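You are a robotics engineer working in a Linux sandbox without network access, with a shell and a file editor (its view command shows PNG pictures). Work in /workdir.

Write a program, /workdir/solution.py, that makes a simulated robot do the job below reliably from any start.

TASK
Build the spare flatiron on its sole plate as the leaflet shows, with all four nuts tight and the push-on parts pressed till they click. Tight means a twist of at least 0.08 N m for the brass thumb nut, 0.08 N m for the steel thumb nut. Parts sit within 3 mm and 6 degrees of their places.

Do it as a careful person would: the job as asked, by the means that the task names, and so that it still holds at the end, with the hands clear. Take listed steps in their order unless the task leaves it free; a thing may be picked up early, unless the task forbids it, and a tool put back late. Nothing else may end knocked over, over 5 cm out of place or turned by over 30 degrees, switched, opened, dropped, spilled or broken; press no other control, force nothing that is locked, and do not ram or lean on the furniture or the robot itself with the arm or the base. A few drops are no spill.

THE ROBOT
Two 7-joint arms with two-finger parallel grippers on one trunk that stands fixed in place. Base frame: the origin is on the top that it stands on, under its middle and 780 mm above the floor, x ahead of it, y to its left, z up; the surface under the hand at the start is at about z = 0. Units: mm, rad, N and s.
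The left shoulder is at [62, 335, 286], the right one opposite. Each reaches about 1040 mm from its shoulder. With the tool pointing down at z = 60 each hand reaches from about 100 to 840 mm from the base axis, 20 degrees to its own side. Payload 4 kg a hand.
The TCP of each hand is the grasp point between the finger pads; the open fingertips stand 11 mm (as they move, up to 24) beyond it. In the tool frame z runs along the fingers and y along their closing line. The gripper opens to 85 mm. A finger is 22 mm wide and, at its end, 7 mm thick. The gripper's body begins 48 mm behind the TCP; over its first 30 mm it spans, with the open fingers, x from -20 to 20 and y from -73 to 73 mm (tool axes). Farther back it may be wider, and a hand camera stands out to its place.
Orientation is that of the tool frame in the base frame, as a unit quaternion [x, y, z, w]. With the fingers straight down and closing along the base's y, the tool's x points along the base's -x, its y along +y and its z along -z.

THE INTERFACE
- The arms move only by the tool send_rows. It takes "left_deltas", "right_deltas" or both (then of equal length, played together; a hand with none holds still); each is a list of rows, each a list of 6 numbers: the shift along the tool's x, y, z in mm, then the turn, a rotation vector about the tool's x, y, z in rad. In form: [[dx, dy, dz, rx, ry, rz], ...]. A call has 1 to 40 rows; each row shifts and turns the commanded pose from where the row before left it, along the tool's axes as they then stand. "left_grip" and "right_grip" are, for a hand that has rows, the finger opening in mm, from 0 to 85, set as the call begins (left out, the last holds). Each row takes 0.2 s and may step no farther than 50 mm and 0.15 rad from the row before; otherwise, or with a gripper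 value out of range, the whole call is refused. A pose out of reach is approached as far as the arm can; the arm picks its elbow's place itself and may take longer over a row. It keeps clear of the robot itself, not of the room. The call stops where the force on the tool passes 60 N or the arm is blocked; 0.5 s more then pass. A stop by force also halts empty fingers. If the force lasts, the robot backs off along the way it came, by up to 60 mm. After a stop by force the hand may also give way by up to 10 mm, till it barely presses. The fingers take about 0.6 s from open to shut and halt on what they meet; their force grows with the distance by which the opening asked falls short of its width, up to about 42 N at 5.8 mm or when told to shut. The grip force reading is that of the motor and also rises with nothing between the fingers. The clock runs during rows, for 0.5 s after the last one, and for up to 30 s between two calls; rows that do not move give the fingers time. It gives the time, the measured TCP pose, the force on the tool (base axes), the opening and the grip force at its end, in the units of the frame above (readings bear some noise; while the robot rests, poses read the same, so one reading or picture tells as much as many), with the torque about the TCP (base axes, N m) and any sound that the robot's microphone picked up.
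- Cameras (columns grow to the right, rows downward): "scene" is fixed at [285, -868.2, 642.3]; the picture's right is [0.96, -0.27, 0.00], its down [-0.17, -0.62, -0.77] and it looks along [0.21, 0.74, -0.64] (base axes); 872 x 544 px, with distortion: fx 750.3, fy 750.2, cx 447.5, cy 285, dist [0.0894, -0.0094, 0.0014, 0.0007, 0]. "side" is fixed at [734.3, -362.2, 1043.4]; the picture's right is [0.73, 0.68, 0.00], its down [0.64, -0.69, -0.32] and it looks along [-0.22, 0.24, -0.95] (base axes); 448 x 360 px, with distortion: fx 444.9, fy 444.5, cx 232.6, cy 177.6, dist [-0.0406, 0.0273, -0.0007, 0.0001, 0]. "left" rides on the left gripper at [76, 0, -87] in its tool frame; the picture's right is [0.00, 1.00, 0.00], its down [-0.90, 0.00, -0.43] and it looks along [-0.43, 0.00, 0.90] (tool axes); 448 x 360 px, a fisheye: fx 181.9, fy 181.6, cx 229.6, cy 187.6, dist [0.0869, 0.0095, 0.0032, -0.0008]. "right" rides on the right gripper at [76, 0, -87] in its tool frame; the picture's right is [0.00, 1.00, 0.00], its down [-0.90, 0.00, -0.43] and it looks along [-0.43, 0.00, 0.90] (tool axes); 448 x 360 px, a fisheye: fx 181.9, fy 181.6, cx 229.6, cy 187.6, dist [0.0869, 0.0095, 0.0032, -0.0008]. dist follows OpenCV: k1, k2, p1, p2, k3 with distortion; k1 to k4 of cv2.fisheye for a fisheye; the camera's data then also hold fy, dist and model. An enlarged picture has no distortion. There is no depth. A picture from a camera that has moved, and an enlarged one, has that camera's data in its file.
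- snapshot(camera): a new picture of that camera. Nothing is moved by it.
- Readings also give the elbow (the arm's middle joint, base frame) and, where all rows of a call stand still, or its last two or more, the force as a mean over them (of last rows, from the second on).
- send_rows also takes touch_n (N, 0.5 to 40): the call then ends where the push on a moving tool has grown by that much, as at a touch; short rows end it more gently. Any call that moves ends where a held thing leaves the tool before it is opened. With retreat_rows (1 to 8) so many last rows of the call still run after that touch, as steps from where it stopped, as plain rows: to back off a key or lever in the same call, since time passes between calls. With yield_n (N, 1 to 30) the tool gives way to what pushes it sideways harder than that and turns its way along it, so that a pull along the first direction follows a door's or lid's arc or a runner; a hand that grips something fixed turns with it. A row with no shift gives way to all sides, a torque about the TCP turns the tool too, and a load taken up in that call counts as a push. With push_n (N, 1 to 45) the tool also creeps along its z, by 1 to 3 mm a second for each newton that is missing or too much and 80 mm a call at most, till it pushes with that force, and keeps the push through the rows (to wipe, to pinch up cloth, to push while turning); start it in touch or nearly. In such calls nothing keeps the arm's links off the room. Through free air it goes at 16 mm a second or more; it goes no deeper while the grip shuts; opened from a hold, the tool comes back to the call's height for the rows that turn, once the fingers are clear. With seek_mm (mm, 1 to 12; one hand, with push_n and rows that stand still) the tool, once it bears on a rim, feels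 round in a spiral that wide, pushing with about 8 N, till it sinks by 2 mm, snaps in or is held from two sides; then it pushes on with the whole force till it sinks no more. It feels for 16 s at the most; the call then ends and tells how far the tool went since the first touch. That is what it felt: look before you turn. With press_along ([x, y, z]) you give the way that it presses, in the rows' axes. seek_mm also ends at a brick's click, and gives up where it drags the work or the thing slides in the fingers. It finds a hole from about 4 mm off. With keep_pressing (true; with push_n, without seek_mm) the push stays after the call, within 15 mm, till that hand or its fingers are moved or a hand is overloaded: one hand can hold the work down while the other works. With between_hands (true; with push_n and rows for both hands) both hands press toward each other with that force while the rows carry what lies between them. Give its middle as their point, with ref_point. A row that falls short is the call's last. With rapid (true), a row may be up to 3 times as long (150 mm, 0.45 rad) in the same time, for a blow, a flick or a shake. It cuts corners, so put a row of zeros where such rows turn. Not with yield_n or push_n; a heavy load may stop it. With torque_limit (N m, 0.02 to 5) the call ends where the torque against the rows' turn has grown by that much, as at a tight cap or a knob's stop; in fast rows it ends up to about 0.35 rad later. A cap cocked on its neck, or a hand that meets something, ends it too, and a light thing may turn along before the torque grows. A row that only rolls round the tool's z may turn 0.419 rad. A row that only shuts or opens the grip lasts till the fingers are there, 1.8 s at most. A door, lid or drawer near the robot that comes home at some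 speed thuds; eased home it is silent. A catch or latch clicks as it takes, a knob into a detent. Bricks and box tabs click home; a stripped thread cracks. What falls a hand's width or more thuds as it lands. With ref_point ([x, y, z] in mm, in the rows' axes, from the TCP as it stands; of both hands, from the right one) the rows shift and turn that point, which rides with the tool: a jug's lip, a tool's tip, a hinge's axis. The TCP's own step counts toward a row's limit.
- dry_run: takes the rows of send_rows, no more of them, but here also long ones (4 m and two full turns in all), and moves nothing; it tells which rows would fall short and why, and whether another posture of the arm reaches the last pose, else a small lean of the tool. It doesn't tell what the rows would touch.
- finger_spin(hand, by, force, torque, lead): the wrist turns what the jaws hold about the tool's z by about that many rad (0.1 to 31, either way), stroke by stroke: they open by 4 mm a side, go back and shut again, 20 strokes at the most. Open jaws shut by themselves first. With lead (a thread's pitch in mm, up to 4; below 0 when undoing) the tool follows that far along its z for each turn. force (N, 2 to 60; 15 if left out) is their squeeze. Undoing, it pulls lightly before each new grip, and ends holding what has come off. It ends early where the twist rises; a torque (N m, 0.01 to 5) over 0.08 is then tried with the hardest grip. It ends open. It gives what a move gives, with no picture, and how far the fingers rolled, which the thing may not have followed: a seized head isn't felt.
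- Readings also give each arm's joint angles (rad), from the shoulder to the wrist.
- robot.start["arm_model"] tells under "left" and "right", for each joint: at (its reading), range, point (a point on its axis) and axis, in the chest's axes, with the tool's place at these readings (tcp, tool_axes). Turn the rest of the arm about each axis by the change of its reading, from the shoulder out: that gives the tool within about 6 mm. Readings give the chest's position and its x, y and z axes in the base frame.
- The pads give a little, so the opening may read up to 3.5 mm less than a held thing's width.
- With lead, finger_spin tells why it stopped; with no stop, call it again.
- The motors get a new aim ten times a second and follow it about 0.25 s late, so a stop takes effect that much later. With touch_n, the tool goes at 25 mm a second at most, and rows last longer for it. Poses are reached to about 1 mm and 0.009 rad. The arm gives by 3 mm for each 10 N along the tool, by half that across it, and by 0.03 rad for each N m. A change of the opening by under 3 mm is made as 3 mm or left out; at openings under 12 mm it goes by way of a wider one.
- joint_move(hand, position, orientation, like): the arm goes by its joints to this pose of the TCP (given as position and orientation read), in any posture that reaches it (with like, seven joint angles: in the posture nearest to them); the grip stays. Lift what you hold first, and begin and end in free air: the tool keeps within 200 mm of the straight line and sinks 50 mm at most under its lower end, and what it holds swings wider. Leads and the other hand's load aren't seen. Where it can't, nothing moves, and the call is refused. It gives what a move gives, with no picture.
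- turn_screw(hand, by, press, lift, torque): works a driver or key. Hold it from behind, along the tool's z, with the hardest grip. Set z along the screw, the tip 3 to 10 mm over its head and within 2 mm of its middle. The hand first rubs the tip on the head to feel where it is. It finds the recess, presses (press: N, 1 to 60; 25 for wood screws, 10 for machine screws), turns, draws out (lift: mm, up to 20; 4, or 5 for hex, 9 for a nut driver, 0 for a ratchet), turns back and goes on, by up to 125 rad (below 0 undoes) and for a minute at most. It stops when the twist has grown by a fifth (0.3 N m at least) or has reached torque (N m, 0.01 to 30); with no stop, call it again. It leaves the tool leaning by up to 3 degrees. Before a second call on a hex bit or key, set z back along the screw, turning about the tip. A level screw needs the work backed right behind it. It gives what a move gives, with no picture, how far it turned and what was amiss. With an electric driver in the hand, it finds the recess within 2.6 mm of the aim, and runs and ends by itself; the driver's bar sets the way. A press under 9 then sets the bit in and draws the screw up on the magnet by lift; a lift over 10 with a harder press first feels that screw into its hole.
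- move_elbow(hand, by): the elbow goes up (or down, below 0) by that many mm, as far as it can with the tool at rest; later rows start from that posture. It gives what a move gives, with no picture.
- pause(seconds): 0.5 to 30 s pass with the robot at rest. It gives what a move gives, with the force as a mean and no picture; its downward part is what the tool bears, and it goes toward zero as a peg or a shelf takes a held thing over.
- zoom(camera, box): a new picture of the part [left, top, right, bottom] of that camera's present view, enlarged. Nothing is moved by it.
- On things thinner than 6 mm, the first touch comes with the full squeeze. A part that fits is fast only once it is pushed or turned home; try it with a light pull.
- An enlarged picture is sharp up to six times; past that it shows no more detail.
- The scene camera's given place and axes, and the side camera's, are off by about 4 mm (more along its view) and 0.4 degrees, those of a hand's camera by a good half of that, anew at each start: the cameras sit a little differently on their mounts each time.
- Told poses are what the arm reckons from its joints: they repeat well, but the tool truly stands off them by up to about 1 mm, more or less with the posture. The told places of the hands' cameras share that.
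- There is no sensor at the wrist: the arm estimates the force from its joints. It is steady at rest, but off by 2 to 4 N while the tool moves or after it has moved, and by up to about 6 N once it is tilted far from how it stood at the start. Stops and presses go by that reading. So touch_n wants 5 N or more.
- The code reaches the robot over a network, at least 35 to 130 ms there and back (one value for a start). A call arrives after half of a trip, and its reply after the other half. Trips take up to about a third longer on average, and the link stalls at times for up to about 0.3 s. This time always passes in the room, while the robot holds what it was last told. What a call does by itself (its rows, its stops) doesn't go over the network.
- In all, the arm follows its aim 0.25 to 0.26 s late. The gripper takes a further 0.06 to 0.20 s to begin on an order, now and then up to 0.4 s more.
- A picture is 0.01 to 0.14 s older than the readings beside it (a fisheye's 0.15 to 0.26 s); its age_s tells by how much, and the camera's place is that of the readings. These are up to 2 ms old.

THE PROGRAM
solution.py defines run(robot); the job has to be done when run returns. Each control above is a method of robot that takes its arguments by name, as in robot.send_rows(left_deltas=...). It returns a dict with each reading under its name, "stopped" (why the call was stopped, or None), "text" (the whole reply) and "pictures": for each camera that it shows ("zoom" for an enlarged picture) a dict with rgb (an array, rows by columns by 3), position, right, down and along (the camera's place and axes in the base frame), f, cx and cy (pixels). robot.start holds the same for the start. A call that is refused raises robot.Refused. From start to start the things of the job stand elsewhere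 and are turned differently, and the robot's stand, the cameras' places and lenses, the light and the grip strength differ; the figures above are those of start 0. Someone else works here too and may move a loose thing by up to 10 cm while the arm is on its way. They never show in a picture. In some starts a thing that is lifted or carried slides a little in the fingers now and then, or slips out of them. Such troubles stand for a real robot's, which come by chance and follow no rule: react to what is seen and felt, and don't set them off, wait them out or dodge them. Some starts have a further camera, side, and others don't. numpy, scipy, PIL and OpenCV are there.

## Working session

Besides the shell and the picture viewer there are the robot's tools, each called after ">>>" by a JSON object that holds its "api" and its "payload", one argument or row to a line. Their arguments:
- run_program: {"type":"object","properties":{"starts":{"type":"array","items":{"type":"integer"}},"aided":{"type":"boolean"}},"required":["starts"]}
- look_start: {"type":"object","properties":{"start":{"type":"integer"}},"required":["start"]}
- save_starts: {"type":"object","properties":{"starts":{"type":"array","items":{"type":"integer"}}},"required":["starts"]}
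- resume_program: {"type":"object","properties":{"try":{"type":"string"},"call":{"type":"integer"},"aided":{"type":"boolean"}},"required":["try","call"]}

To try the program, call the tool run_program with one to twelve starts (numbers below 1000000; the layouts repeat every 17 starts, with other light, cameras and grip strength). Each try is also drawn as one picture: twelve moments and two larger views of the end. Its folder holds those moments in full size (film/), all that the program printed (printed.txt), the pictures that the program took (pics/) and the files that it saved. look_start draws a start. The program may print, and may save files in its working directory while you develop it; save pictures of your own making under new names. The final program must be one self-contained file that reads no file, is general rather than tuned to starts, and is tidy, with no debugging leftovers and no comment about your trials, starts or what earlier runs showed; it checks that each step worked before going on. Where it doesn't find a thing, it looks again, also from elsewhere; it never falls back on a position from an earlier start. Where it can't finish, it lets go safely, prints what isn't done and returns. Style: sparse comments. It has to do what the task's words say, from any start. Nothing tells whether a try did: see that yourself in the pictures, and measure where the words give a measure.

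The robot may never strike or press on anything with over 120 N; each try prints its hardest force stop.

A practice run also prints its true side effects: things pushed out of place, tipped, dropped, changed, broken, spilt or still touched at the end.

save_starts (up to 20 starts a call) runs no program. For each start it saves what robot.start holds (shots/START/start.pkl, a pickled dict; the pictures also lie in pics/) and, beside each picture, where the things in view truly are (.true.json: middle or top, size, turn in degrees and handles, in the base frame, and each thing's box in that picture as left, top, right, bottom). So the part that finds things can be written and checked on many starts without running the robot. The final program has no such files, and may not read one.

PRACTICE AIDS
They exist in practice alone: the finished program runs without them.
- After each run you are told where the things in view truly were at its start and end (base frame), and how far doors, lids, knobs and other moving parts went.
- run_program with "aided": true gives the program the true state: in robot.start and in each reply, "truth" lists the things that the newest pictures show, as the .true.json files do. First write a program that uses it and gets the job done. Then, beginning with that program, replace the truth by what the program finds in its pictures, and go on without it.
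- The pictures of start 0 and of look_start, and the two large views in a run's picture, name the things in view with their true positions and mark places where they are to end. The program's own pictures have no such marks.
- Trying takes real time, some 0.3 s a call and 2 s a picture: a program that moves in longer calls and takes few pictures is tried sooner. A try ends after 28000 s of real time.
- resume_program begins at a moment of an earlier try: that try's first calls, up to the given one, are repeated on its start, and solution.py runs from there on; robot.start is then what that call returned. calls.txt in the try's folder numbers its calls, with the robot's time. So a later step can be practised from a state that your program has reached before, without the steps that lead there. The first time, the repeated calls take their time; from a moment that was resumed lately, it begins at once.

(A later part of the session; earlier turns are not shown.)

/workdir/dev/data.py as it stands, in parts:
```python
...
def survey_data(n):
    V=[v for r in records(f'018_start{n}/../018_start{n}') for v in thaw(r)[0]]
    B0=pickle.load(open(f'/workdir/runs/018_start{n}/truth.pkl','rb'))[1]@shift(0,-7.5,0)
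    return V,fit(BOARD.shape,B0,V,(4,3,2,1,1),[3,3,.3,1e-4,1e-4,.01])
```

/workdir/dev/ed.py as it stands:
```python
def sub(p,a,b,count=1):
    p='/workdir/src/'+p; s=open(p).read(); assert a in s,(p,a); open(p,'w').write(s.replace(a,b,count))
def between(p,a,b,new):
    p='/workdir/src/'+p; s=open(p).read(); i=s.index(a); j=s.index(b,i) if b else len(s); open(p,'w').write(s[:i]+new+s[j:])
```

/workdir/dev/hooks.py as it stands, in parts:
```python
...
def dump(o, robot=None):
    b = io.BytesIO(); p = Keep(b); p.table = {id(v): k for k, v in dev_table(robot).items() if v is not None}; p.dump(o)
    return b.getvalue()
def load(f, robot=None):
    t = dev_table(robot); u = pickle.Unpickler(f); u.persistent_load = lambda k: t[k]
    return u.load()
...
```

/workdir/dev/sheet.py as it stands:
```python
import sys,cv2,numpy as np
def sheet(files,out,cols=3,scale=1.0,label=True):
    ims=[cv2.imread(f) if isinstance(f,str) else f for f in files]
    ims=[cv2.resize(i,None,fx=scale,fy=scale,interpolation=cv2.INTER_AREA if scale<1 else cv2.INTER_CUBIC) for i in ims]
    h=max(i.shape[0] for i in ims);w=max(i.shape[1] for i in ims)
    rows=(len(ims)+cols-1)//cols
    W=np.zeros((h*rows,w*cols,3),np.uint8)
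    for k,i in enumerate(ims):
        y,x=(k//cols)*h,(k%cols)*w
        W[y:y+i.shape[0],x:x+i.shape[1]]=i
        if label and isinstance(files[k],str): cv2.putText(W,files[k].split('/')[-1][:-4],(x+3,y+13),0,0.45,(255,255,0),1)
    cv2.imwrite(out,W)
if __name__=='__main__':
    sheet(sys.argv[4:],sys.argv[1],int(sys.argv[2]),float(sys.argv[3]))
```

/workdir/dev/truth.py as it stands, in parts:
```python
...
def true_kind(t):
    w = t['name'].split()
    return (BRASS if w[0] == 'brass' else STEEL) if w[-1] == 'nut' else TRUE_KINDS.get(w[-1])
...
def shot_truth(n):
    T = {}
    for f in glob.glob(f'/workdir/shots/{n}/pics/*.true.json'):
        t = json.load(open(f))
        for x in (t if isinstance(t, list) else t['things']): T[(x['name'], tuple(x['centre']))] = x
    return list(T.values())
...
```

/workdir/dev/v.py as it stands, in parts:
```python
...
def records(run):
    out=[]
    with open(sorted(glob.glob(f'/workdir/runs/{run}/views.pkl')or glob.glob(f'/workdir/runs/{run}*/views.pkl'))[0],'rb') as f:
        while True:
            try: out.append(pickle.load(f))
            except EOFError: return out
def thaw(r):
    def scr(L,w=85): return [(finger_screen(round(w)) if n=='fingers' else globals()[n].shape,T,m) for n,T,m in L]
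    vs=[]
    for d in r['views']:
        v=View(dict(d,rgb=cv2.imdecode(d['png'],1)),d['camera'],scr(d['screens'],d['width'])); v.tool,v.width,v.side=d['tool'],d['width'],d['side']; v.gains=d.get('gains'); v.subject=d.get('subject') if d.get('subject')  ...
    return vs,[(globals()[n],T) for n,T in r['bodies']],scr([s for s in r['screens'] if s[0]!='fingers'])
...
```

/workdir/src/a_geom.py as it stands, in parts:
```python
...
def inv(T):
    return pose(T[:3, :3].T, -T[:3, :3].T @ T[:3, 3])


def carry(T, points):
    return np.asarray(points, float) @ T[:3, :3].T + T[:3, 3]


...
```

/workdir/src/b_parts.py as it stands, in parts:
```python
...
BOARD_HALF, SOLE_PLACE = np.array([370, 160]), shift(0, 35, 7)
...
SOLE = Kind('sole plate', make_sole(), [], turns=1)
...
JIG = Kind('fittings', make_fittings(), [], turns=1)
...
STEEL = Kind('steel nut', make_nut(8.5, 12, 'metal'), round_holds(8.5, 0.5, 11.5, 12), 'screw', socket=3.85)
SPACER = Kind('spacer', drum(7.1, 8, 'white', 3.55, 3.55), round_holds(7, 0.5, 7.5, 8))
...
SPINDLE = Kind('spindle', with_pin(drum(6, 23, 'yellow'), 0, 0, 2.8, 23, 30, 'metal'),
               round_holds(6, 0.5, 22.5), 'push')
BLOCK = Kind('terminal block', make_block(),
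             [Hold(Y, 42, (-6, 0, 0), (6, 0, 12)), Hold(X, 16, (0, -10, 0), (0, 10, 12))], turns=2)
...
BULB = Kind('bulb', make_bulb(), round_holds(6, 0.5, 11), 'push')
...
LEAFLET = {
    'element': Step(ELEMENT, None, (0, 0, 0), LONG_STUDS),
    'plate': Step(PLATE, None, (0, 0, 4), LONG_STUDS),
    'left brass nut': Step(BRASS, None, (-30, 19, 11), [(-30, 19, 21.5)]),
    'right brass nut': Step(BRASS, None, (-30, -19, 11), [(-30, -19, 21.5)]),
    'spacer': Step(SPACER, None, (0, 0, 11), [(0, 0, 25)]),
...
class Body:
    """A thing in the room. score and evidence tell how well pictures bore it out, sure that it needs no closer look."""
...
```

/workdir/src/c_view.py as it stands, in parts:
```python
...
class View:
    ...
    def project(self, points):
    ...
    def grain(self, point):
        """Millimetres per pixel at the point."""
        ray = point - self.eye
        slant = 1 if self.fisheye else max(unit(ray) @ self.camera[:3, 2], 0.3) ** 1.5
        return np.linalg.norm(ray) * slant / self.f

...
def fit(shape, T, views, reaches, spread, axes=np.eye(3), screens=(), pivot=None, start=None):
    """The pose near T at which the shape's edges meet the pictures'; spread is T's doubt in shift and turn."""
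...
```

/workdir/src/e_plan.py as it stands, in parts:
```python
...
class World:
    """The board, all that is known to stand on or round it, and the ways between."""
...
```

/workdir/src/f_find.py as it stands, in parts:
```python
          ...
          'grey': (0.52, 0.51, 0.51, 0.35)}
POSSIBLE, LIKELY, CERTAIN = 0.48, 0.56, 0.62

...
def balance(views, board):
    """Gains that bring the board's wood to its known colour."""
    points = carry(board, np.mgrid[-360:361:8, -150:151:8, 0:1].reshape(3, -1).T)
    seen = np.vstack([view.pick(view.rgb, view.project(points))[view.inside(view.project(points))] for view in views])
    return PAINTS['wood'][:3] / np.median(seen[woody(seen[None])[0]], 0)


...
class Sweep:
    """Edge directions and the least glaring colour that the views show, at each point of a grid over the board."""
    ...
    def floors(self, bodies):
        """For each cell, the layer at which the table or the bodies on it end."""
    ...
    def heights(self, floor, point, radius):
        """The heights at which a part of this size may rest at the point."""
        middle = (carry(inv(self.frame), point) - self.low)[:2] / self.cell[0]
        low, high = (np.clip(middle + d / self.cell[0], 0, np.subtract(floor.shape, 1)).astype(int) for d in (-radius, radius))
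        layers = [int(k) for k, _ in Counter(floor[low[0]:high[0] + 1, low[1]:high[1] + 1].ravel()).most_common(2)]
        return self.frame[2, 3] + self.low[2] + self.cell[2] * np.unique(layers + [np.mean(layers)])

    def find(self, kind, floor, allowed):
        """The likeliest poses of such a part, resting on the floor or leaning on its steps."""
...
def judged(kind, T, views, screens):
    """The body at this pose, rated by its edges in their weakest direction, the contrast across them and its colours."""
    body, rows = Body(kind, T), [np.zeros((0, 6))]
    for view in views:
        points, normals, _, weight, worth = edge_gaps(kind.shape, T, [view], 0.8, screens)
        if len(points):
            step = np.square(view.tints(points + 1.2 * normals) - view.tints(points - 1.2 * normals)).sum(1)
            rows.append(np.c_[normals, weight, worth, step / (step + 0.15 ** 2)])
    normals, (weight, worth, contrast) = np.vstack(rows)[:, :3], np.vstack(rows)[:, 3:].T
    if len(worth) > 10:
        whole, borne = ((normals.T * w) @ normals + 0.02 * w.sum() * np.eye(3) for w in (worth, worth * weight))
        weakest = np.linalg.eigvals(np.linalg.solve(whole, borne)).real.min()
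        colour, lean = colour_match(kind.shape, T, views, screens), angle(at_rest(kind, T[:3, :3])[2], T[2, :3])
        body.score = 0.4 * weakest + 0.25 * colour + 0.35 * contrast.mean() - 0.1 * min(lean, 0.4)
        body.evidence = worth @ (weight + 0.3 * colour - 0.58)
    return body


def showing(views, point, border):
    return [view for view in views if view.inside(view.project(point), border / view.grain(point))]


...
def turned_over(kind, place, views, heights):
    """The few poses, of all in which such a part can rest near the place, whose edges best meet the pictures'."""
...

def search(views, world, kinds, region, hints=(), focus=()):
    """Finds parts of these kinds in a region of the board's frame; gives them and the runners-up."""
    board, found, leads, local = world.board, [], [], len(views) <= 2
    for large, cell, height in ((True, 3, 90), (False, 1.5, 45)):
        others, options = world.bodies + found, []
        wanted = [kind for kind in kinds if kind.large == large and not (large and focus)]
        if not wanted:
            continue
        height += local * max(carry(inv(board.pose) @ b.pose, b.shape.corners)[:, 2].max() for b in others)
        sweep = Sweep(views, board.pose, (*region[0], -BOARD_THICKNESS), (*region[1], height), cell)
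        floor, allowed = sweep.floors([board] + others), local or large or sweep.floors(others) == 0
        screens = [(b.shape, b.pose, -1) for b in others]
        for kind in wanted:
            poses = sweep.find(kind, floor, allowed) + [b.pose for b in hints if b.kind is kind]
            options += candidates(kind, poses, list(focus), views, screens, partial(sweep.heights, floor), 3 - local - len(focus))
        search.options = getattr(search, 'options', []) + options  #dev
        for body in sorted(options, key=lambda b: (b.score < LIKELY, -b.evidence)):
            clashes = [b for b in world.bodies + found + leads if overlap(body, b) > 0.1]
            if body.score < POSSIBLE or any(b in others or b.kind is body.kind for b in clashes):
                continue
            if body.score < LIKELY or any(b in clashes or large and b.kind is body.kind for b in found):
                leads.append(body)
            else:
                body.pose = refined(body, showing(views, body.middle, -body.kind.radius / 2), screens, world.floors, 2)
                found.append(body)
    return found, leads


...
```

```bash
cd /workdir && export OMP_NUM_THREADS=1 OPENBLAS_NUM_THREADS=1 && python3 - <<'E'
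exec(open('dev/ed.py').read())
sub('f_find.py',"body.evidence = worth @ (weight + 0.3 * colour - 0.58)","body.evidence = body.score + 0.3 * worth @ weight / worth.sum() + 0.06 * np.log(worth.sum() / len(views))")
sub('f_find.py',"POSSIBLE, LIKELY, CERTAIN = 0.48, 0.56, 0.62","POSSIBLE, LIKELY = 0.47, 0.56")
sub('f_find.py',"hints=(), focus=()):","hints=(), focus=(), bar=LIKELY):")
sub('f_find.py',"key=lambda b: (b.score < LIKELY, -b.evidence)","key=lambda b: (b.score < bar, -b.evidence)")
sub('f_find.py',"if body.score < LIKELY or any(b in clashes","if body.score < bar or any(b in clashes")
E
cat dev/data.py dev/lib.py dev/truth.py dev/x5.py
(python3 dev/t_survey.py 020:0 020:2 020:4 018:0 018:2 018:4 018:5 018:6 018:7 > /tmp/a.txt 2>&1 & python3 dev/t_survey.py 020:5 020:10 020:14 018:8 018:10 018:11 018:13 018:14 018:15 > /tmp/b.txt 2>&1; wait); cat /tmp/a.txt /tmp/b.txt
```

```text
exec(open('/workdir/dev/v.py').read()); exec(open('/workdir/dev/truth.py').read())
STARTS=(0,2,4,5,6,7,8,10,11,13,14,15)
def survey_data(n):
    V=[v for r in records(f'018_start{n}/../018_start{n}') for v in thaw(r)[0]]
    B0=pickle.load(open(f'/workdir/runs/018_start{n}/truth.pkl','rb'))[1]@shift(0,-7.5,0)
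    return V,fit(BOARD.shape,B0,V,(4,3,2,1,1),[3,3,.3,1e-4,1e-4,.01])
import sys,pickle,glob,time,json
import numpy as np
def say(*a): print(*[np.round(x,2) if isinstance(x,(np.ndarray,float,np.floating)) else x for x in a])
def trace(*a): pass
def show(*a,**k): pass
for f in sorted(glob.glob('/workdir/src/[a-y]_*.py')): exec(compile(open(f).read(),f,'exec'))
sys.path.insert(0,'/workdir/dev')
from sheet import sheet
np.set_printoptions(suppress=True,linewidth=200,precision=2)
class Fake:
    Refused=KeyError
    def __init__(s,n): s.start=pickle.load(open(f'/workdir/shots/{n}/start.pkl','rb'))
def report(*a): pass
TRUE_KINDS = {'element': ELEMENT, 'plate': PLATE, 'spacer': SPACER, 'thermostat': THERMOSTAT, 'block': BLOCK, 'cover': COVER,
              'deck': DECK, 'spindle': SPINDLE, 'fuse': FUSE, 'knob': KNOB, 'handle': HANDLE, 'bulb': BULB, 'lens': CAP, 'guard': SLEEVE}
def true_kind(t):
    w = t['name'].split()
    return (BRASS if w[0] == 'brass' else STEEL) if w[-1] == 'nut' else TRUE_KINDS.get(w[-1])
def true_poses(t):
    k = true_kind(t)
    out = []
    for sign in ((1, -1) if t['tilt'] > 3 else (1,)):
        R = turn(Z, rad(t['yaw'])) @ turn(X, sign * rad(t['tilt']))
        out.append(pose(R, np.array(t['centre']) - R @ k.middle))
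    return k, out
def shot_truth(n):
    T = {}
    for f in glob.glob(f'/workdir/shots/{n}/pics/*.true.json'):
        t = json.load(open(f))
        for x in (t if isinstance(t, list) else t['things']): T[(x['name'], tuple(x['centre']))] = x
    return list(T.values())
def true_world(rig, things):
    el = [t for t in things if 'element' in t['name']][0]
    o = np.array(el['centre']) - [244, -152, 18]; o[2] = 0
    I = pose(turn(Z, rad(45)), np.array([477, -25, 16]) + o)
    world = World(rig.arms, I @ inv(SOLE_PLACE))
    sole, jig = Body(SOLE, I), Body(JIG, world.board.pose)
    world.bodies = [sole, jig]
    for t in things:
        k, Ts = true_poses(t)
        if 3 < t['tilt'] < 60:
            p = carry(inv(world.board.pose), t['centre']); a = int(np.argmax(np.abs(p[:2]) - BOARD_HALF))
            out = world.board.pose[:3, a] * np.sign(p[a]); R = turn(np.cross(Z, out), rad(t['tilt'])) @ turn(Z, rad(t['yaw']))
            Ts = [pose(R, np.array(t['centre']) - R @ k.middle)]
        b = Body(k, Ts[-1]); b.guesses = Ts; world.bodies.append(b)
    if things and [t for t in things if t['centre'] == [749, -26, 22]]:
        R = swing(Z, turn(Z, rad(-2.2)) @ [8.9, 26, 0]); world.bodies.append(Body(CAP, pose(R, (790.1, 144.9, 18.5))))
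        R = swing(Z, [34.4, -12, 0]); world.bodies.append(Body(SLEEVE, pose(R, (791.5, 98.6, 17))))
        h = [b for b in world.bodies if b.kind is HANDLE][0]; h.pose = h.guesses[0]
    B = Builder(rig); B.world, B.sole, B.fixed = world, sole, [sole, jig]
    return B
def run(robot):
    B = resumed(robot)
    if B is None:
        DEV['seen'] = robot.start.get('truth') or []
        B = Builder(Rig(robot)); B.prepare()
    fails = 0
    for name in list(LEAFLET):
        if name in B.built: continue
        checkpoint(name, B)
        try: B.build(name)
        except Exception as e:
            say('FAILED', name, traceback.format_exc()); print('FAILED', name, repr(e)[:80]); fails += 1
            if fails > 1: break
            try: B.withdraw()
            except Exception: break
    checkpoint('end', B)
    show('end', B.stereo(carry(B.sole.pose, (0, 0, 90)), 110, 170), [])
    B.withdraw()
    print(len(B.built), 'built')
020:0 43s  leads 6 elem 79(0) plat 76(0) nut 76 70(0) spac 69(54) ther 67(0) spin 71(51) bloc 68(0) fuse 68(0) cove 68(0) deck 80(40) nut 70 70(62) knob 74(0) hand 72(0) bulb 63(63) slee 70(54) cap 77(0)
020:2 45s  leads 7 elem 80(0) plat 81(0) nut 66 64(61) spac 69!T16/0(67) ther 66(0) spin 65(0) bloc 77(45) fuse 68(46) cove 68(44) deck 80(0) nut 69 !MISSING[](65) knob 76(0) hand 72(0) bulb 64!FAR5 64!FAR318(58) slee 67(58) cap 76(45)
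020:4 43s  leads 7 elem 82(0) plat 75(0) nut 76 78(50) spac 70(50) ther 71(0) spin 66(46) bloc 75(0) fuse 65(0) cove 70(0) deck 83(43) nut 70 68(60) knob 71(0) hand 75(0) bulb 60(59) slee 73(47) cap 79(48)
018:0 47s  leads 7 elem 79(0) plat 77(0) nut 76 70(0) spac 70(53) ther 67(0) spin 71(52) bloc 69(43) fuse 70(0) cove 66(41) deck 80(41) nut 69 68(53) knob 76(0) hand 71(0) bulb 63(62) slee 70(53) cap 76(0)
018:2 46s  leads 7 elem 79(0) plat 79(0) nut 64 63(60) spac 70!T19/0(65) ther 67(0) spin 66(0) bloc 76(44) fuse 66(0) cove 66(43) deck 80(40) nut 71 !MISSING[](64) knob 77(0) hand 72(0) bulb 58(64) slee 66(59) cap 76(45)
018:4 47s  leads 8 elem 83(0) plat 78(0) nut 79 80(52) spac 73(53) ther 72(0) spin 67(0) bloc 75(45) fuse 68(39) cove 71(0) deck 84(42) nut 71 70(60) knob 71(0) hand 74(0) bulb 60(59) slee 73(48) cap 81(47)
018:5 49s  leads 8 elem 84(0) plat 79(0) nut 80 77(62) spac 76(51) ther 70(0) spin 58!FAR6 57!FAR5(0) bloc 67(42) fuse 71(0) cove 68(42) deck 83(0) nut 73 70(57) knob 78(0) hand 79(0) bulb 64!T0/90(65) slee 70(56) cap 77(48)
018:6 44s  leads 7 elem 82(0) plat 81(0) nut 80 76(0) spac 74(49) ther 67!FAR9(0) spin 69(48) bloc 72(40) fuse 71(0) cove 65(0) deck 83(0) nut 70 67(50) knob 78(0) hand 77(0) bulb 58(65) slee 66(53) cap 70(43)
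018:7 43s  leads 9 elem 84(0) plat 82(0) nut 81 81(49) spac 75(52) ther 73(0) spin 71(0) bloc 68(0) fuse 73(52) cove 70(44) deck 85(0) nut 73 !MISSING[](57) knob 80(0) hand 80(0) bulb 62!FAR327(64) slee 73(63) cap 77(0)
020:5 44s  leads 9 elem 84(0) plat 80(0) nut 81 79(61) spac 74(52) ther 69(0) spin 58(49) bloc !MISSING[](44) fuse 71(0) cove 69(0) deck 84(0) nut 71 72(57) knob 77(0) hand 79(0) bulb 64!T0/90(65) slee 72(55) cap 77(46)
020:10 43s  leads 6 elem 84(0) plat 81(0) nut 80 77(53) spac 75(49) ther 74(0) spin 73(0) bloc 69(46) fuse 71(43) cove 68(41) deck 84(0) nut 70 68(62) knob 79(0) hand 79(0) bulb 61!T0/90(58) slee !MISSING['54'](54) cap 82(43)
020:14 45s  leads 6 elem 84(0) plat 80(0) nut 77 71(48) spac 75(57) ther 75(0) spin 70(56) bloc 73(43) fuse 63(0) cove 68(43) deck 84(43) nut 75 72(45) knob 78(0) hand 78(0) bulb 60!T0/88(64) slee !MISSING['54'](54) cap 77(45)
018:8 44s  leads 5 elem 79(0) plat 81(0) nut 80 77(44) spac 71(50) ther 68(0) spin 70(48) bloc 71(46) fuse 69(45) cove 72(41) deck 82(45) nut 73 72(64) knob 71(0) hand 73(0) bulb 61!T24/90(61) slee 70(0) cap 82(0)
018:10 43s  leads 6 elem 84(0) plat 82(0) nut 81 78(55) spac 75(51) ther 73(0) spin 73(0) bloc 69(43) fuse 71(46) cove 71(0) deck 84(40) nut 71 69(63) knob 78(0) hand 79(0) bulb 60!T0/90(58) slee !MISSING['54'](54) cap 81(0)
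018:11 44s  leads 9 elem 83(0) plat 82(0) nut 81 78(57) spac 75(55) ther 78(0) spin 69(58) bloc !MISSING[](0) fuse 72(42) cove 73(40) deck 83(42) nut 76 71(48) knob 69(0) hand 79(0) bulb 69!T13/90(65) slee 73(57) cap 83(47)
018:13 44s  leads 7 elem 84(0) plat 81(0) nut 80 80(0) spac 79!T168/0(57) ther 71(0) spin 73(0) bloc 67(0) fuse 70(49) cove 73(42) deck 83(0) nut 74 !MISSING[](59) knob 77(0) hand 76(0) bulb 67!T12/87(66) slee 61(52) cap 81(0)
018:14 46s  leads 4 elem 82(0) plat 81(0) nut 76 73(46) spac 76(55) ther 73(0) spin 69(40) bloc 75(44) fuse 64(0) cove 69(44) deck 84(41) nut 75 72(54) knob 79(0) hand 78(0) bulb 63!FAR379 59!T0/88(59) slee !MISSING['58'](58) cap 78(45)
018:15 46s  leads 8 elem 85(0) plat 82(0) nut 83 81(56) spac 73(52) ther 69(0) spin 70(43) bloc 74(43) fuse 74(0) cove 70(0) deck 84(0) nut 73 !MISSING[](58) knob 74(0) hand 80(0) bulb 69!T0/90(61) slee 69(48) cap 81(43)
```

```bash
cd /workdir && export OMP_NUM_THREADS=1 OPENBLAS_NUM_THREADS=1 && cat dev/v.py dev/crops.py && cat > dev/t_s2.py <<'E'
"""t_s2.py 018:7 ...: keeps the survey's options for study"""
exec(open('/workdir/dev/data.py').read())
ALL=[s.kind for s in LEAFLET.values()]
NAME={o:k for k,o in globals().items() if isinstance(o,Kind) and k.isupper()}
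for a in sys.argv[1:]:
    run,n=a.split(':'); n=int(n)
    if run=='018': V,B=survey_data(n)
    else: r=records(f'{run}_start{n}')[0]; V=thaw(r)[0]; B=[T for k,T,m in r['screens'] if k=='JIG'][0]
    g=balance(V,B)
    for v in V: v.gains=g
    search.options=[]; tr=shot_truth(n%17)
    W=World([],B); W.bodies=[Body(JIG,B),Body(SOLE,B@SOLE_PLACE)]; F,leads=search(V,W,list(dict.fromkeys(ALL)),np.array([[-440,-225],[440,180]]))
    pickle.dump(dict(B=B,found=[(NAME[b.kind],b.pose,b.score,b.evidence) for b in F],leads=[(NAME[b.kind],b.pose,b.score,b.evidence) for b in leads],options=[(NAME[b.kind],b.pose,b.score,b.evidence) for b in search.options]),open(f'/tmp/opt_{run}_{n}.pkl','wb'))
    for t in tr:
        k=true_kind(t)
        if k in (STEEL,BULB,SPACER,BLOCK,SPINDLE):
            print(a,t['name'][:9],t['centre'],t['tilt'],*[f"{b.kind.name[:5]}{'F' if b in F else 'L' if b in leads else ''} {b.score*100:.0f}/{b.evidence*100:.0f} d{np.linalg.norm(b.middle-t['centre']):.0f} t{np.degrees(b.tilt):.0f}" for b in search.options if np.linalg.norm(b.middle-t['centre'])<14],sep=' | ')
E
(python3 dev/t_s2.py 018:2 018:7 018:13 > /tmp/a.txt 2>&1 & python3 dev/t_s2.py 018:15 018:11 020:5 > /tmp/b.txt 2>&1; wait); cat /tmp/a.txt /tmp/b.txt
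```

```text
"""v.py RUN cols scale "records" [n]: draws logged views with the fitted outlines -> pics/s.png (n: no outlines)"""
exec(open('/workdir/dev/lib.py').read())
def records(run):
    out=[]
    with open(sorted(glob.glob(f'/workdir/runs/{run}/views.pkl')or glob.glob(f'/workdir/runs/{run}*/views.pkl'))[0],'rb') as f:
        while True:
            try: out.append(pickle.load(f))
            except EOFError: return out
def thaw(r):
    def scr(L,w=85): return [(finger_screen(round(w)) if n=='fingers' else globals()[n].shape,T,m) for n,T,m in L]
    vs=[]
    for d in r['views']:
        v=View(dict(d,rgb=cv2.imdecode(d['png'],1)),d['camera'],scr(d['screens'],d['width'])); v.tool,v.width,v.side=d['tool'],d['width'],d['side']; v.gains=d.get('gains'); v.subject=d.get('subject') if d.get('subject') is not None else v.eye-v.camera[:3,2]*v.eye[2]/v.camera[2,2]; vs.append(v)
    return vs,[(globals()[n],T) for n,T in r['bodies']],scr([s for s in r['screens'] if s[0]!='fingers'])
def draw(v,bodies,screens=(),label='',most=260,colour=(0,255,0)):
    im=v.rgb[...,::-1].copy()
    for k,T in bodies:
        for u in v.project(visible_edges(k.shape,T,v,[s for s in screens if s[0] is not k.shape or not np.allclose(s[1],T,atol=3)],most)[0]): cv2.circle(im,tuple(np.round(u*16).astype(int)),12,colour,-1,cv2.LINE_AA,4)
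    cv2.putText(im,label,(3,16),0,0.55,(255,255,0),1); return im
if __name__=='__main__' and sys.argv[0].endswith('/v.py'):
    R=records(sys.argv[1]); ims=[]
    sel=sys.argv[4]
    for i in (eval(sel) if sel[0] in '[r' and sel[1] not in 'ie' else [i for i,r in enumerate(R) if sel in r['tag']]):
        vs,b,s=thaw(R[i]); ims+=[draw(v,b if len(sys.argv)<6 else [],s,f"{i} {R[i]['tag']}") for v in vs]
    sheet(ims,'/workdir/pics/s.png',int(sys.argv[2]),float(sys.argv[3])); print(len(ims))
exec(open('/workdir/dev/lab.py').read())
import functools
recs=functools.lru_cache(2)(records)
def crop(e,label,size=150,T=None,nv=2):
    V=thaw(recs(e['run'])[e['rec']])[0]; kind=globals()[e['kind']]; T=e['best'] if T is None else T; out=[]
    for i in (e['views']*2)[:nv]:
        v=V[i]; p=carry(T,kind.middle); u=v.project(p); r=(kind.radius+7)/v.grain(p); s=size/(2*r)
        M=np.array([[s,0,size/2-s*u[0]],[0,s,size/2-s*u[1]]]); im=cv2.warpAffine(v.rgb[...,::-1].copy(),M,(size,size),flags=cv2.INTER_CUBIC if s>1 else cv2.INTER_AREA)
        for q in v.project(visible_edges(kind.shape,T,v,(),60)[0])*s+M[:,2]: cv2.circle(im,tuple(np.round(q*16).astype(int)),10,(0,255,0),-1,cv2.LINE_AA,4)
        out.append(im)
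    im=np.hstack(out); cv2.putText(im,label,(2,12),0,.42,(255,255,0),1); return im
def grid(items,cols=5):
    ims=[crop(e,l) for _,e,l in sorted(((i,e,l) for i,(e,l) in enumerate(items)),key=lambda t:(t[1]['run'],t[0]))]
    sheet(ims,'/workdir/pics/s.png',cols,1.0)
def tag(e): return f"{e['run'].split('start')[1]}#{e['rec']} {e['kind'][:6]} {e['mode'][0]}"
def logistic(Xm,y,l2=1e-2):
    Xm=np.c_[Xm,np.ones(len(Xm))]; w=np.zeros(Xm.shape[1])
    for _ in range(30):
        p=1/(1+np.exp(-Xm@w)); w+=np.linalg.solve(Xm.T@(Xm*(p*(1-p))[:,None])+l2*np.eye(len(w)),Xm.T@(y-p)-l2*w)
    return w,Xm@w
018:2 | white cer | [407.0, -202.0, 13.0] | 0 | brassL 60/110 d1 t3 | spaceF 70/118 d1 t19 | space 71/118 d1 t11 | steelL 54/99 d1 t8 | bulbL 64/106 d3 t9
018:2 | brown ter | [170.0, -220.0, 19.0] | 0 | termiF 76/128 d1 t0
018:2 | yellow sp | [333.0, -179.0, 15.0] | 90 | spindF 66/109 d1 t90
018:2 | steel thu | [285.0, -268.0, 15.0] | 0 | steelF 71/118 d0 t0 | bulbL 55/92 d3 t4
018:2 | steel thu | [454.0, -271.0, 8.0] | 90
018:2 | small pil | [582.0, 65.0, 15.0] | 90 | bulbF 58/98 d2 t90
018:7 | white cer | [549.0, -207.0, 13.0] | 0 | space 75/120 d1 t4 | spaceF 75/120 d1 t0 | steelL 53/93 d3 t170 | bulbL 64/104 d4 t6
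018:7 | brown ter | [325.0, -423.0, 8.0] | 90 | termiF 68/118 d1 t90
018:7 | yellow sp | [400.0, -366.0, 15.0] | 90 | spindF 71/116 d1 t90
018:7 | steel thu | [432.0, -162.0, 15.0] | 0 | spaceL 52/89 d4 t4 | steelF 73/121 d1 t0 | bulbL 57/94 d4 t5
018:7 | steel thu | [531.0, -258.0, 8.0] | 90 | bulbF 62/101 d5 t8
018:7 | small pil | [578.0, 67.0, 15.0] | 90
018:13 | white cer | [529.0, -113.0, 13.0] | 0 | spaceF 79/127 d2 t168 | steelL 59/103 d3 t9 | bulbL 66/108 d3 t5
018:13 | brown ter | [417.0, -345.0, 19.0] | 0 | termiF 67/117 d2 t0
018:13 | yellow sp | [355.0, -97.0, 15.0] | 90 | spindF 73/117 d1 t90
018:13 | steel thu | [434.0, -177.0, 15.0] | 0 | steelF 74/123 d1 t0 | bulbL 56/93 d4 t6
018:13 | steel thu | [385.0, -417.0, 8.0] | 90 | cord  45/86 d11 t1
018:13 | small pil | [815.0, 39.0, 15.0] | 87 | spaceL 57/96 d3 t85 | space 56/94 d3 t87 | fuseL 49/90 d4 t7 | bulbF 67/111 d2 t12
018:15 | white cer | [392.0, -308.0, 13.0] | 0 | spaceF 73/121 d0 t0 | steelL 58/102 d2 t6 | bulbL 61/104 d3 t14
018:15 | brown ter | [354.0, -279.0, 19.0] | 0 | termiF 74/128 d1 t0
018:15 | yellow sp | [217.0, -280.0, 15.0] | 90 | brassL 56/94 d8 t91 | spindF 70/114 d0 t90
018:15 | steel thu | [600.0, -198.0, 8.0] | 90
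018:15 | steel thu | [392.0, -378.0, 15.0] | 0 | spaceL 52/90 d4 t82 | steelF 73/122 d1 t0 | bulbL 52/90 d3 t5
018:15 | small pil | [590.0, -33.0, 15.0] | 90 | spaceL 50/87 d4 t14 | bulbF 69/110 d3 t0
018:11 | white cer | [361.0, -109.0, 13.0] | 0 | spaceF 75/122 d0 t180 | bulbL 65/104 d2 t5
018:11 | brown ter | [196.0, -262.0, 19.0] | 0
018:11 | yellow sp | [412.0, -266.0, 15.0] | 90 | spindF 69/114 d1 t90
018:11 | steel thu | [325.0, -314.0, 15.0] | 0 | spaceL 55/91 d3 t168 | fuse 42/79 d3 t10 | steelF 76/124 d1 t0 | bulbL 56/92 d4 t11
018:11 | steel thu | [515.0, -161.0, 15.0] | 0 | spaceL 53/89 d3 t175 | steelF 71/119 d1 t0
018:11 | small pil | [702.0, -66.0, 15.0] | 90 | bulbF 69/113 d2 t13
020:5 | white cer | [339.0, -380.0, 13.0] | 0 | brassL 61/110 d2 t3 | spaceF 74/121 d1 t180 | steelL 57/100 d3 t6 | bulbL 65/105 d4 t8
020:5 | brown ter | [207.0, -303.0, 14.0] | 15
020:5 | yellow sp | [600.0, -194.0, 9.0] | 77 | spind 55/93 d7 t100 | spindF 58/95 d1 t80
020:5 | steel thu | [353.0, -84.0, 15.0] | 0 | spaceL 52/90 d3 t168 | steelF 72/120 d1 t0
020:5 | steel thu | [434.0, -286.0, 15.0] | 0 | spaceL 51/89 d4 t169 | steelF 71/121 d1 t0 | bulbL 56/93 d4 t2
020:5 | small pil | [597.0, 33.0, 15.0] | 90 | bulbF 64/105 d2 t0
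```

```bash
cd /workdir && export OMP_NUM_THREADS=1 OPENBLAS_NUM_THREADS=1 && cat > dev/t_s3.py <<'E'
"""t_s3.py KIND 018:7 ...: the proposals for one kind"""
exec(open('/workdir/dev/data.py').read())
kind=globals()[sys.argv[1]]; ims=[]
for a in sys.argv[2:]:
    run,n=a.split(':'); n=int(n)
    if run=='018': V,B=survey_data(n)
    else: r=records(f'{run}_start{n}')[0]; V=thaw(r)[0]; B=[T for k,T,m in r['screens'] if k=='JIG'][0]
    g=balance(V,B)
    for v in V: v.gains=g
    tr=[t for t in shot_truth(n%17) if true_kind(t) is kind]
    d=pickle.load(open(f'/tmp/opt_{run}_{n}.pkl','rb'))
    W=World([],B); W.bodies=[Body(JIG,B),Body(SOLE,B@SOLE_PLACE)]+[Body(globals()[k],T) for k,T,s,e in d['found'] if globals()[k].large]
    sweep=Sweep(V,B,(-440,-225,-9),(440,180,45),1.5)
    floor,allowed=sweep.floors([W.board]+W.bodies),sweep.floors(W.bodies)==0
    screens=[(b.shape,b.pose,-1) for b in W.bodies]
    line=a
    for T in sweep.find(kind,floor,allowed):
        near=showing(V,carry(T,kind.middle),-kind.radius/2); lean=min(.2,4/kind.radius)
        b=judged(kind,fit(kind.shape,T,near,(3,3,2,1.5,1,1),[3,3,2,lean,lean,.2],screens=screens),near,screens)
        line+=f" | {b.score*100:.0f} t{np.degrees(b.tilt):.0f} d{min(np.linalg.norm(b.middle-t['centre']) for t in tr):.0f}"
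    print(line)
    for t in tr:
        c=np.array(t['centre'],float); near=showing(V,c,0)
        bs=[]
        for T in turned_over(kind,c,near[:3],sweep.heights(floor,c,kind.radius)):
            bs.append(judged(kind,fit(kind.shape,T,near,(3,3,2,1.5,1,1),[3,3,2,lean,lean,.2],screens=screens),near,screens))
        b=max(bs,key=lambda b:b.evidence); print('   at truth',t['centre'],t['tilt'],carry(inv(B),c),len(near),f"{b.score*100:.0f}/{b.evidence*100:.0f} t{np.degrees(b.tilt):.0f} d{np.linalg.norm(b.middle-c):.0f}")
        if t['tilt'] or kind is not STEEL:
            for v in near[:3]:
                u=v.project(c); r=(kind.radius+12)/v.grain(c); s=200/(2*r); M=np.array([[s,0,100-s*u[0]],[0,s,100-s*u[1]]])
                im=cv2.warpAffine(v.rgb[...,::-1].copy(),M,(200,200),flags=cv2.INTER_CUBIC); cv2.putText(im,a,(2,12),0,.42,(255,255,0),1); ims.append(im)
pickle.dump(ims,open(f'/tmp/ims_{sys.argv[1]}.pkl','wb'))
E
(python3 dev/t_s3.py STEEL 018:2 018:7 018:13 018:15 > /tmp/a.txt 2>&1 & python3 dev/t_s3.py BLOCK 018:11 020:5 > /tmp/b.txt 2>&1; wait); cat /tmp/a.txt /tmp/b.txt; rm -f pics/s.png; python3 - <<'E'
import pickle,sys; sys.path.insert(0,'dev')
from sheet import sheet
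sheet(pickle.load(open('/tmp/ims_STEEL.pkl','rb'))+pickle.load(open('/tmp/ims_BLOCK.pkl','rb')),'pics/s.png',6,1.0)
E
```

```text
018:2 | 66 t176 d0 | 71 t4 d0 | 46 t92 d3 | 54 t170 d82 | 54 t8 d84 | 46 t91 d3 | 64 t1 d88 | 43 t102 d82 | 51 t160 d3 | 42 t56 d121
   at truth [285.0, -268.0, 15.0] 0 [-307.07  -50.4     6.07] 4 71/118 t4 d0
   at truth [454.0, -271.0, 8.0] 90 [-189.61 -171.94   -0.93] 2 61/107 t88 d1
018:7 | 68 t176 d1 | 73 t4 d1 | 49 t90 d1 | 40 t74 d207 | 53 t170 d52 | 42 t93 d206 | 54 t81 d276 | 40 t106 d207 | 46 t10 d52 | 45 t57 d3
   at truth [432.0, -162.0, 15.0] 0 [-128.65  -29.64    5.95] 4 73/122 t4 d1
   at truth [531.0, -258.0, 8.0] 90 [-126.36 -167.53   -1.05] 3 57/99 t88 d1
018:13 | 69 t177 d1 | 74 t3 d1 | 46 t89 d2 | 51 t174 d114 | 51 t91 d3 | 59 t9 d113 | 54 t106 d329 | 39 t89 d327 | 45 t165 d439 | 52 t6 d327
   at truth [434.0, -177.0, 15.0] 0 [-138.9   -41.08    6.31] 4 74/123 t3 d1
   at truth [385.0, -417.0, 8.0] 90 [-343.19 -176.23   -0.69] 2 60/103 t88 d1
018:15 | 68 t179 d1 | 73 t1 d1 | 51 t91 d3 | 56 t173 d71 | 51 t82 d185 | 39 t75 d29 | 41 t94 d27 | 39 t105 d29 | 51 t11 d69 | 57 t169 d2
   at truth [600.0, -198.0, 8.0] 90 [ -35.75 -174.31   -0.55] 3 60/101 t92 d1
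   at truth [392.0, -378.0, 15.0] 0 [-310.09 -154.27    6.42] 2 73/122 t1 d1
018:11 | 36 t135 d261 | 39 t118 d311 | 36 t135 d262 | 39 t118 d308 | 36 t123 d643 | 36 t129 d149 | 40 t85 d657 | 31 t99 d631 | 31 t92 d606 | 32 t97 d625
   at truth [196.0, -262.0, 19.0] 0 [-368.04   66.24   10.05] 2 77/132 t1 d1
020:5 | 35 t135 d282 | 38 t117 d337 | 32 t143 d596 | 34 t135 d281 | 38 t117 d335 | 34 t124 d662 | 43 t86 d88 | 43 t83 d88 | 30 t95 d651 | 35 t93 d345
   at truth [207.0, -303.0, 14.0] 15 [-388.71   29.46    5.68] 4 68/121 t165 d6
```

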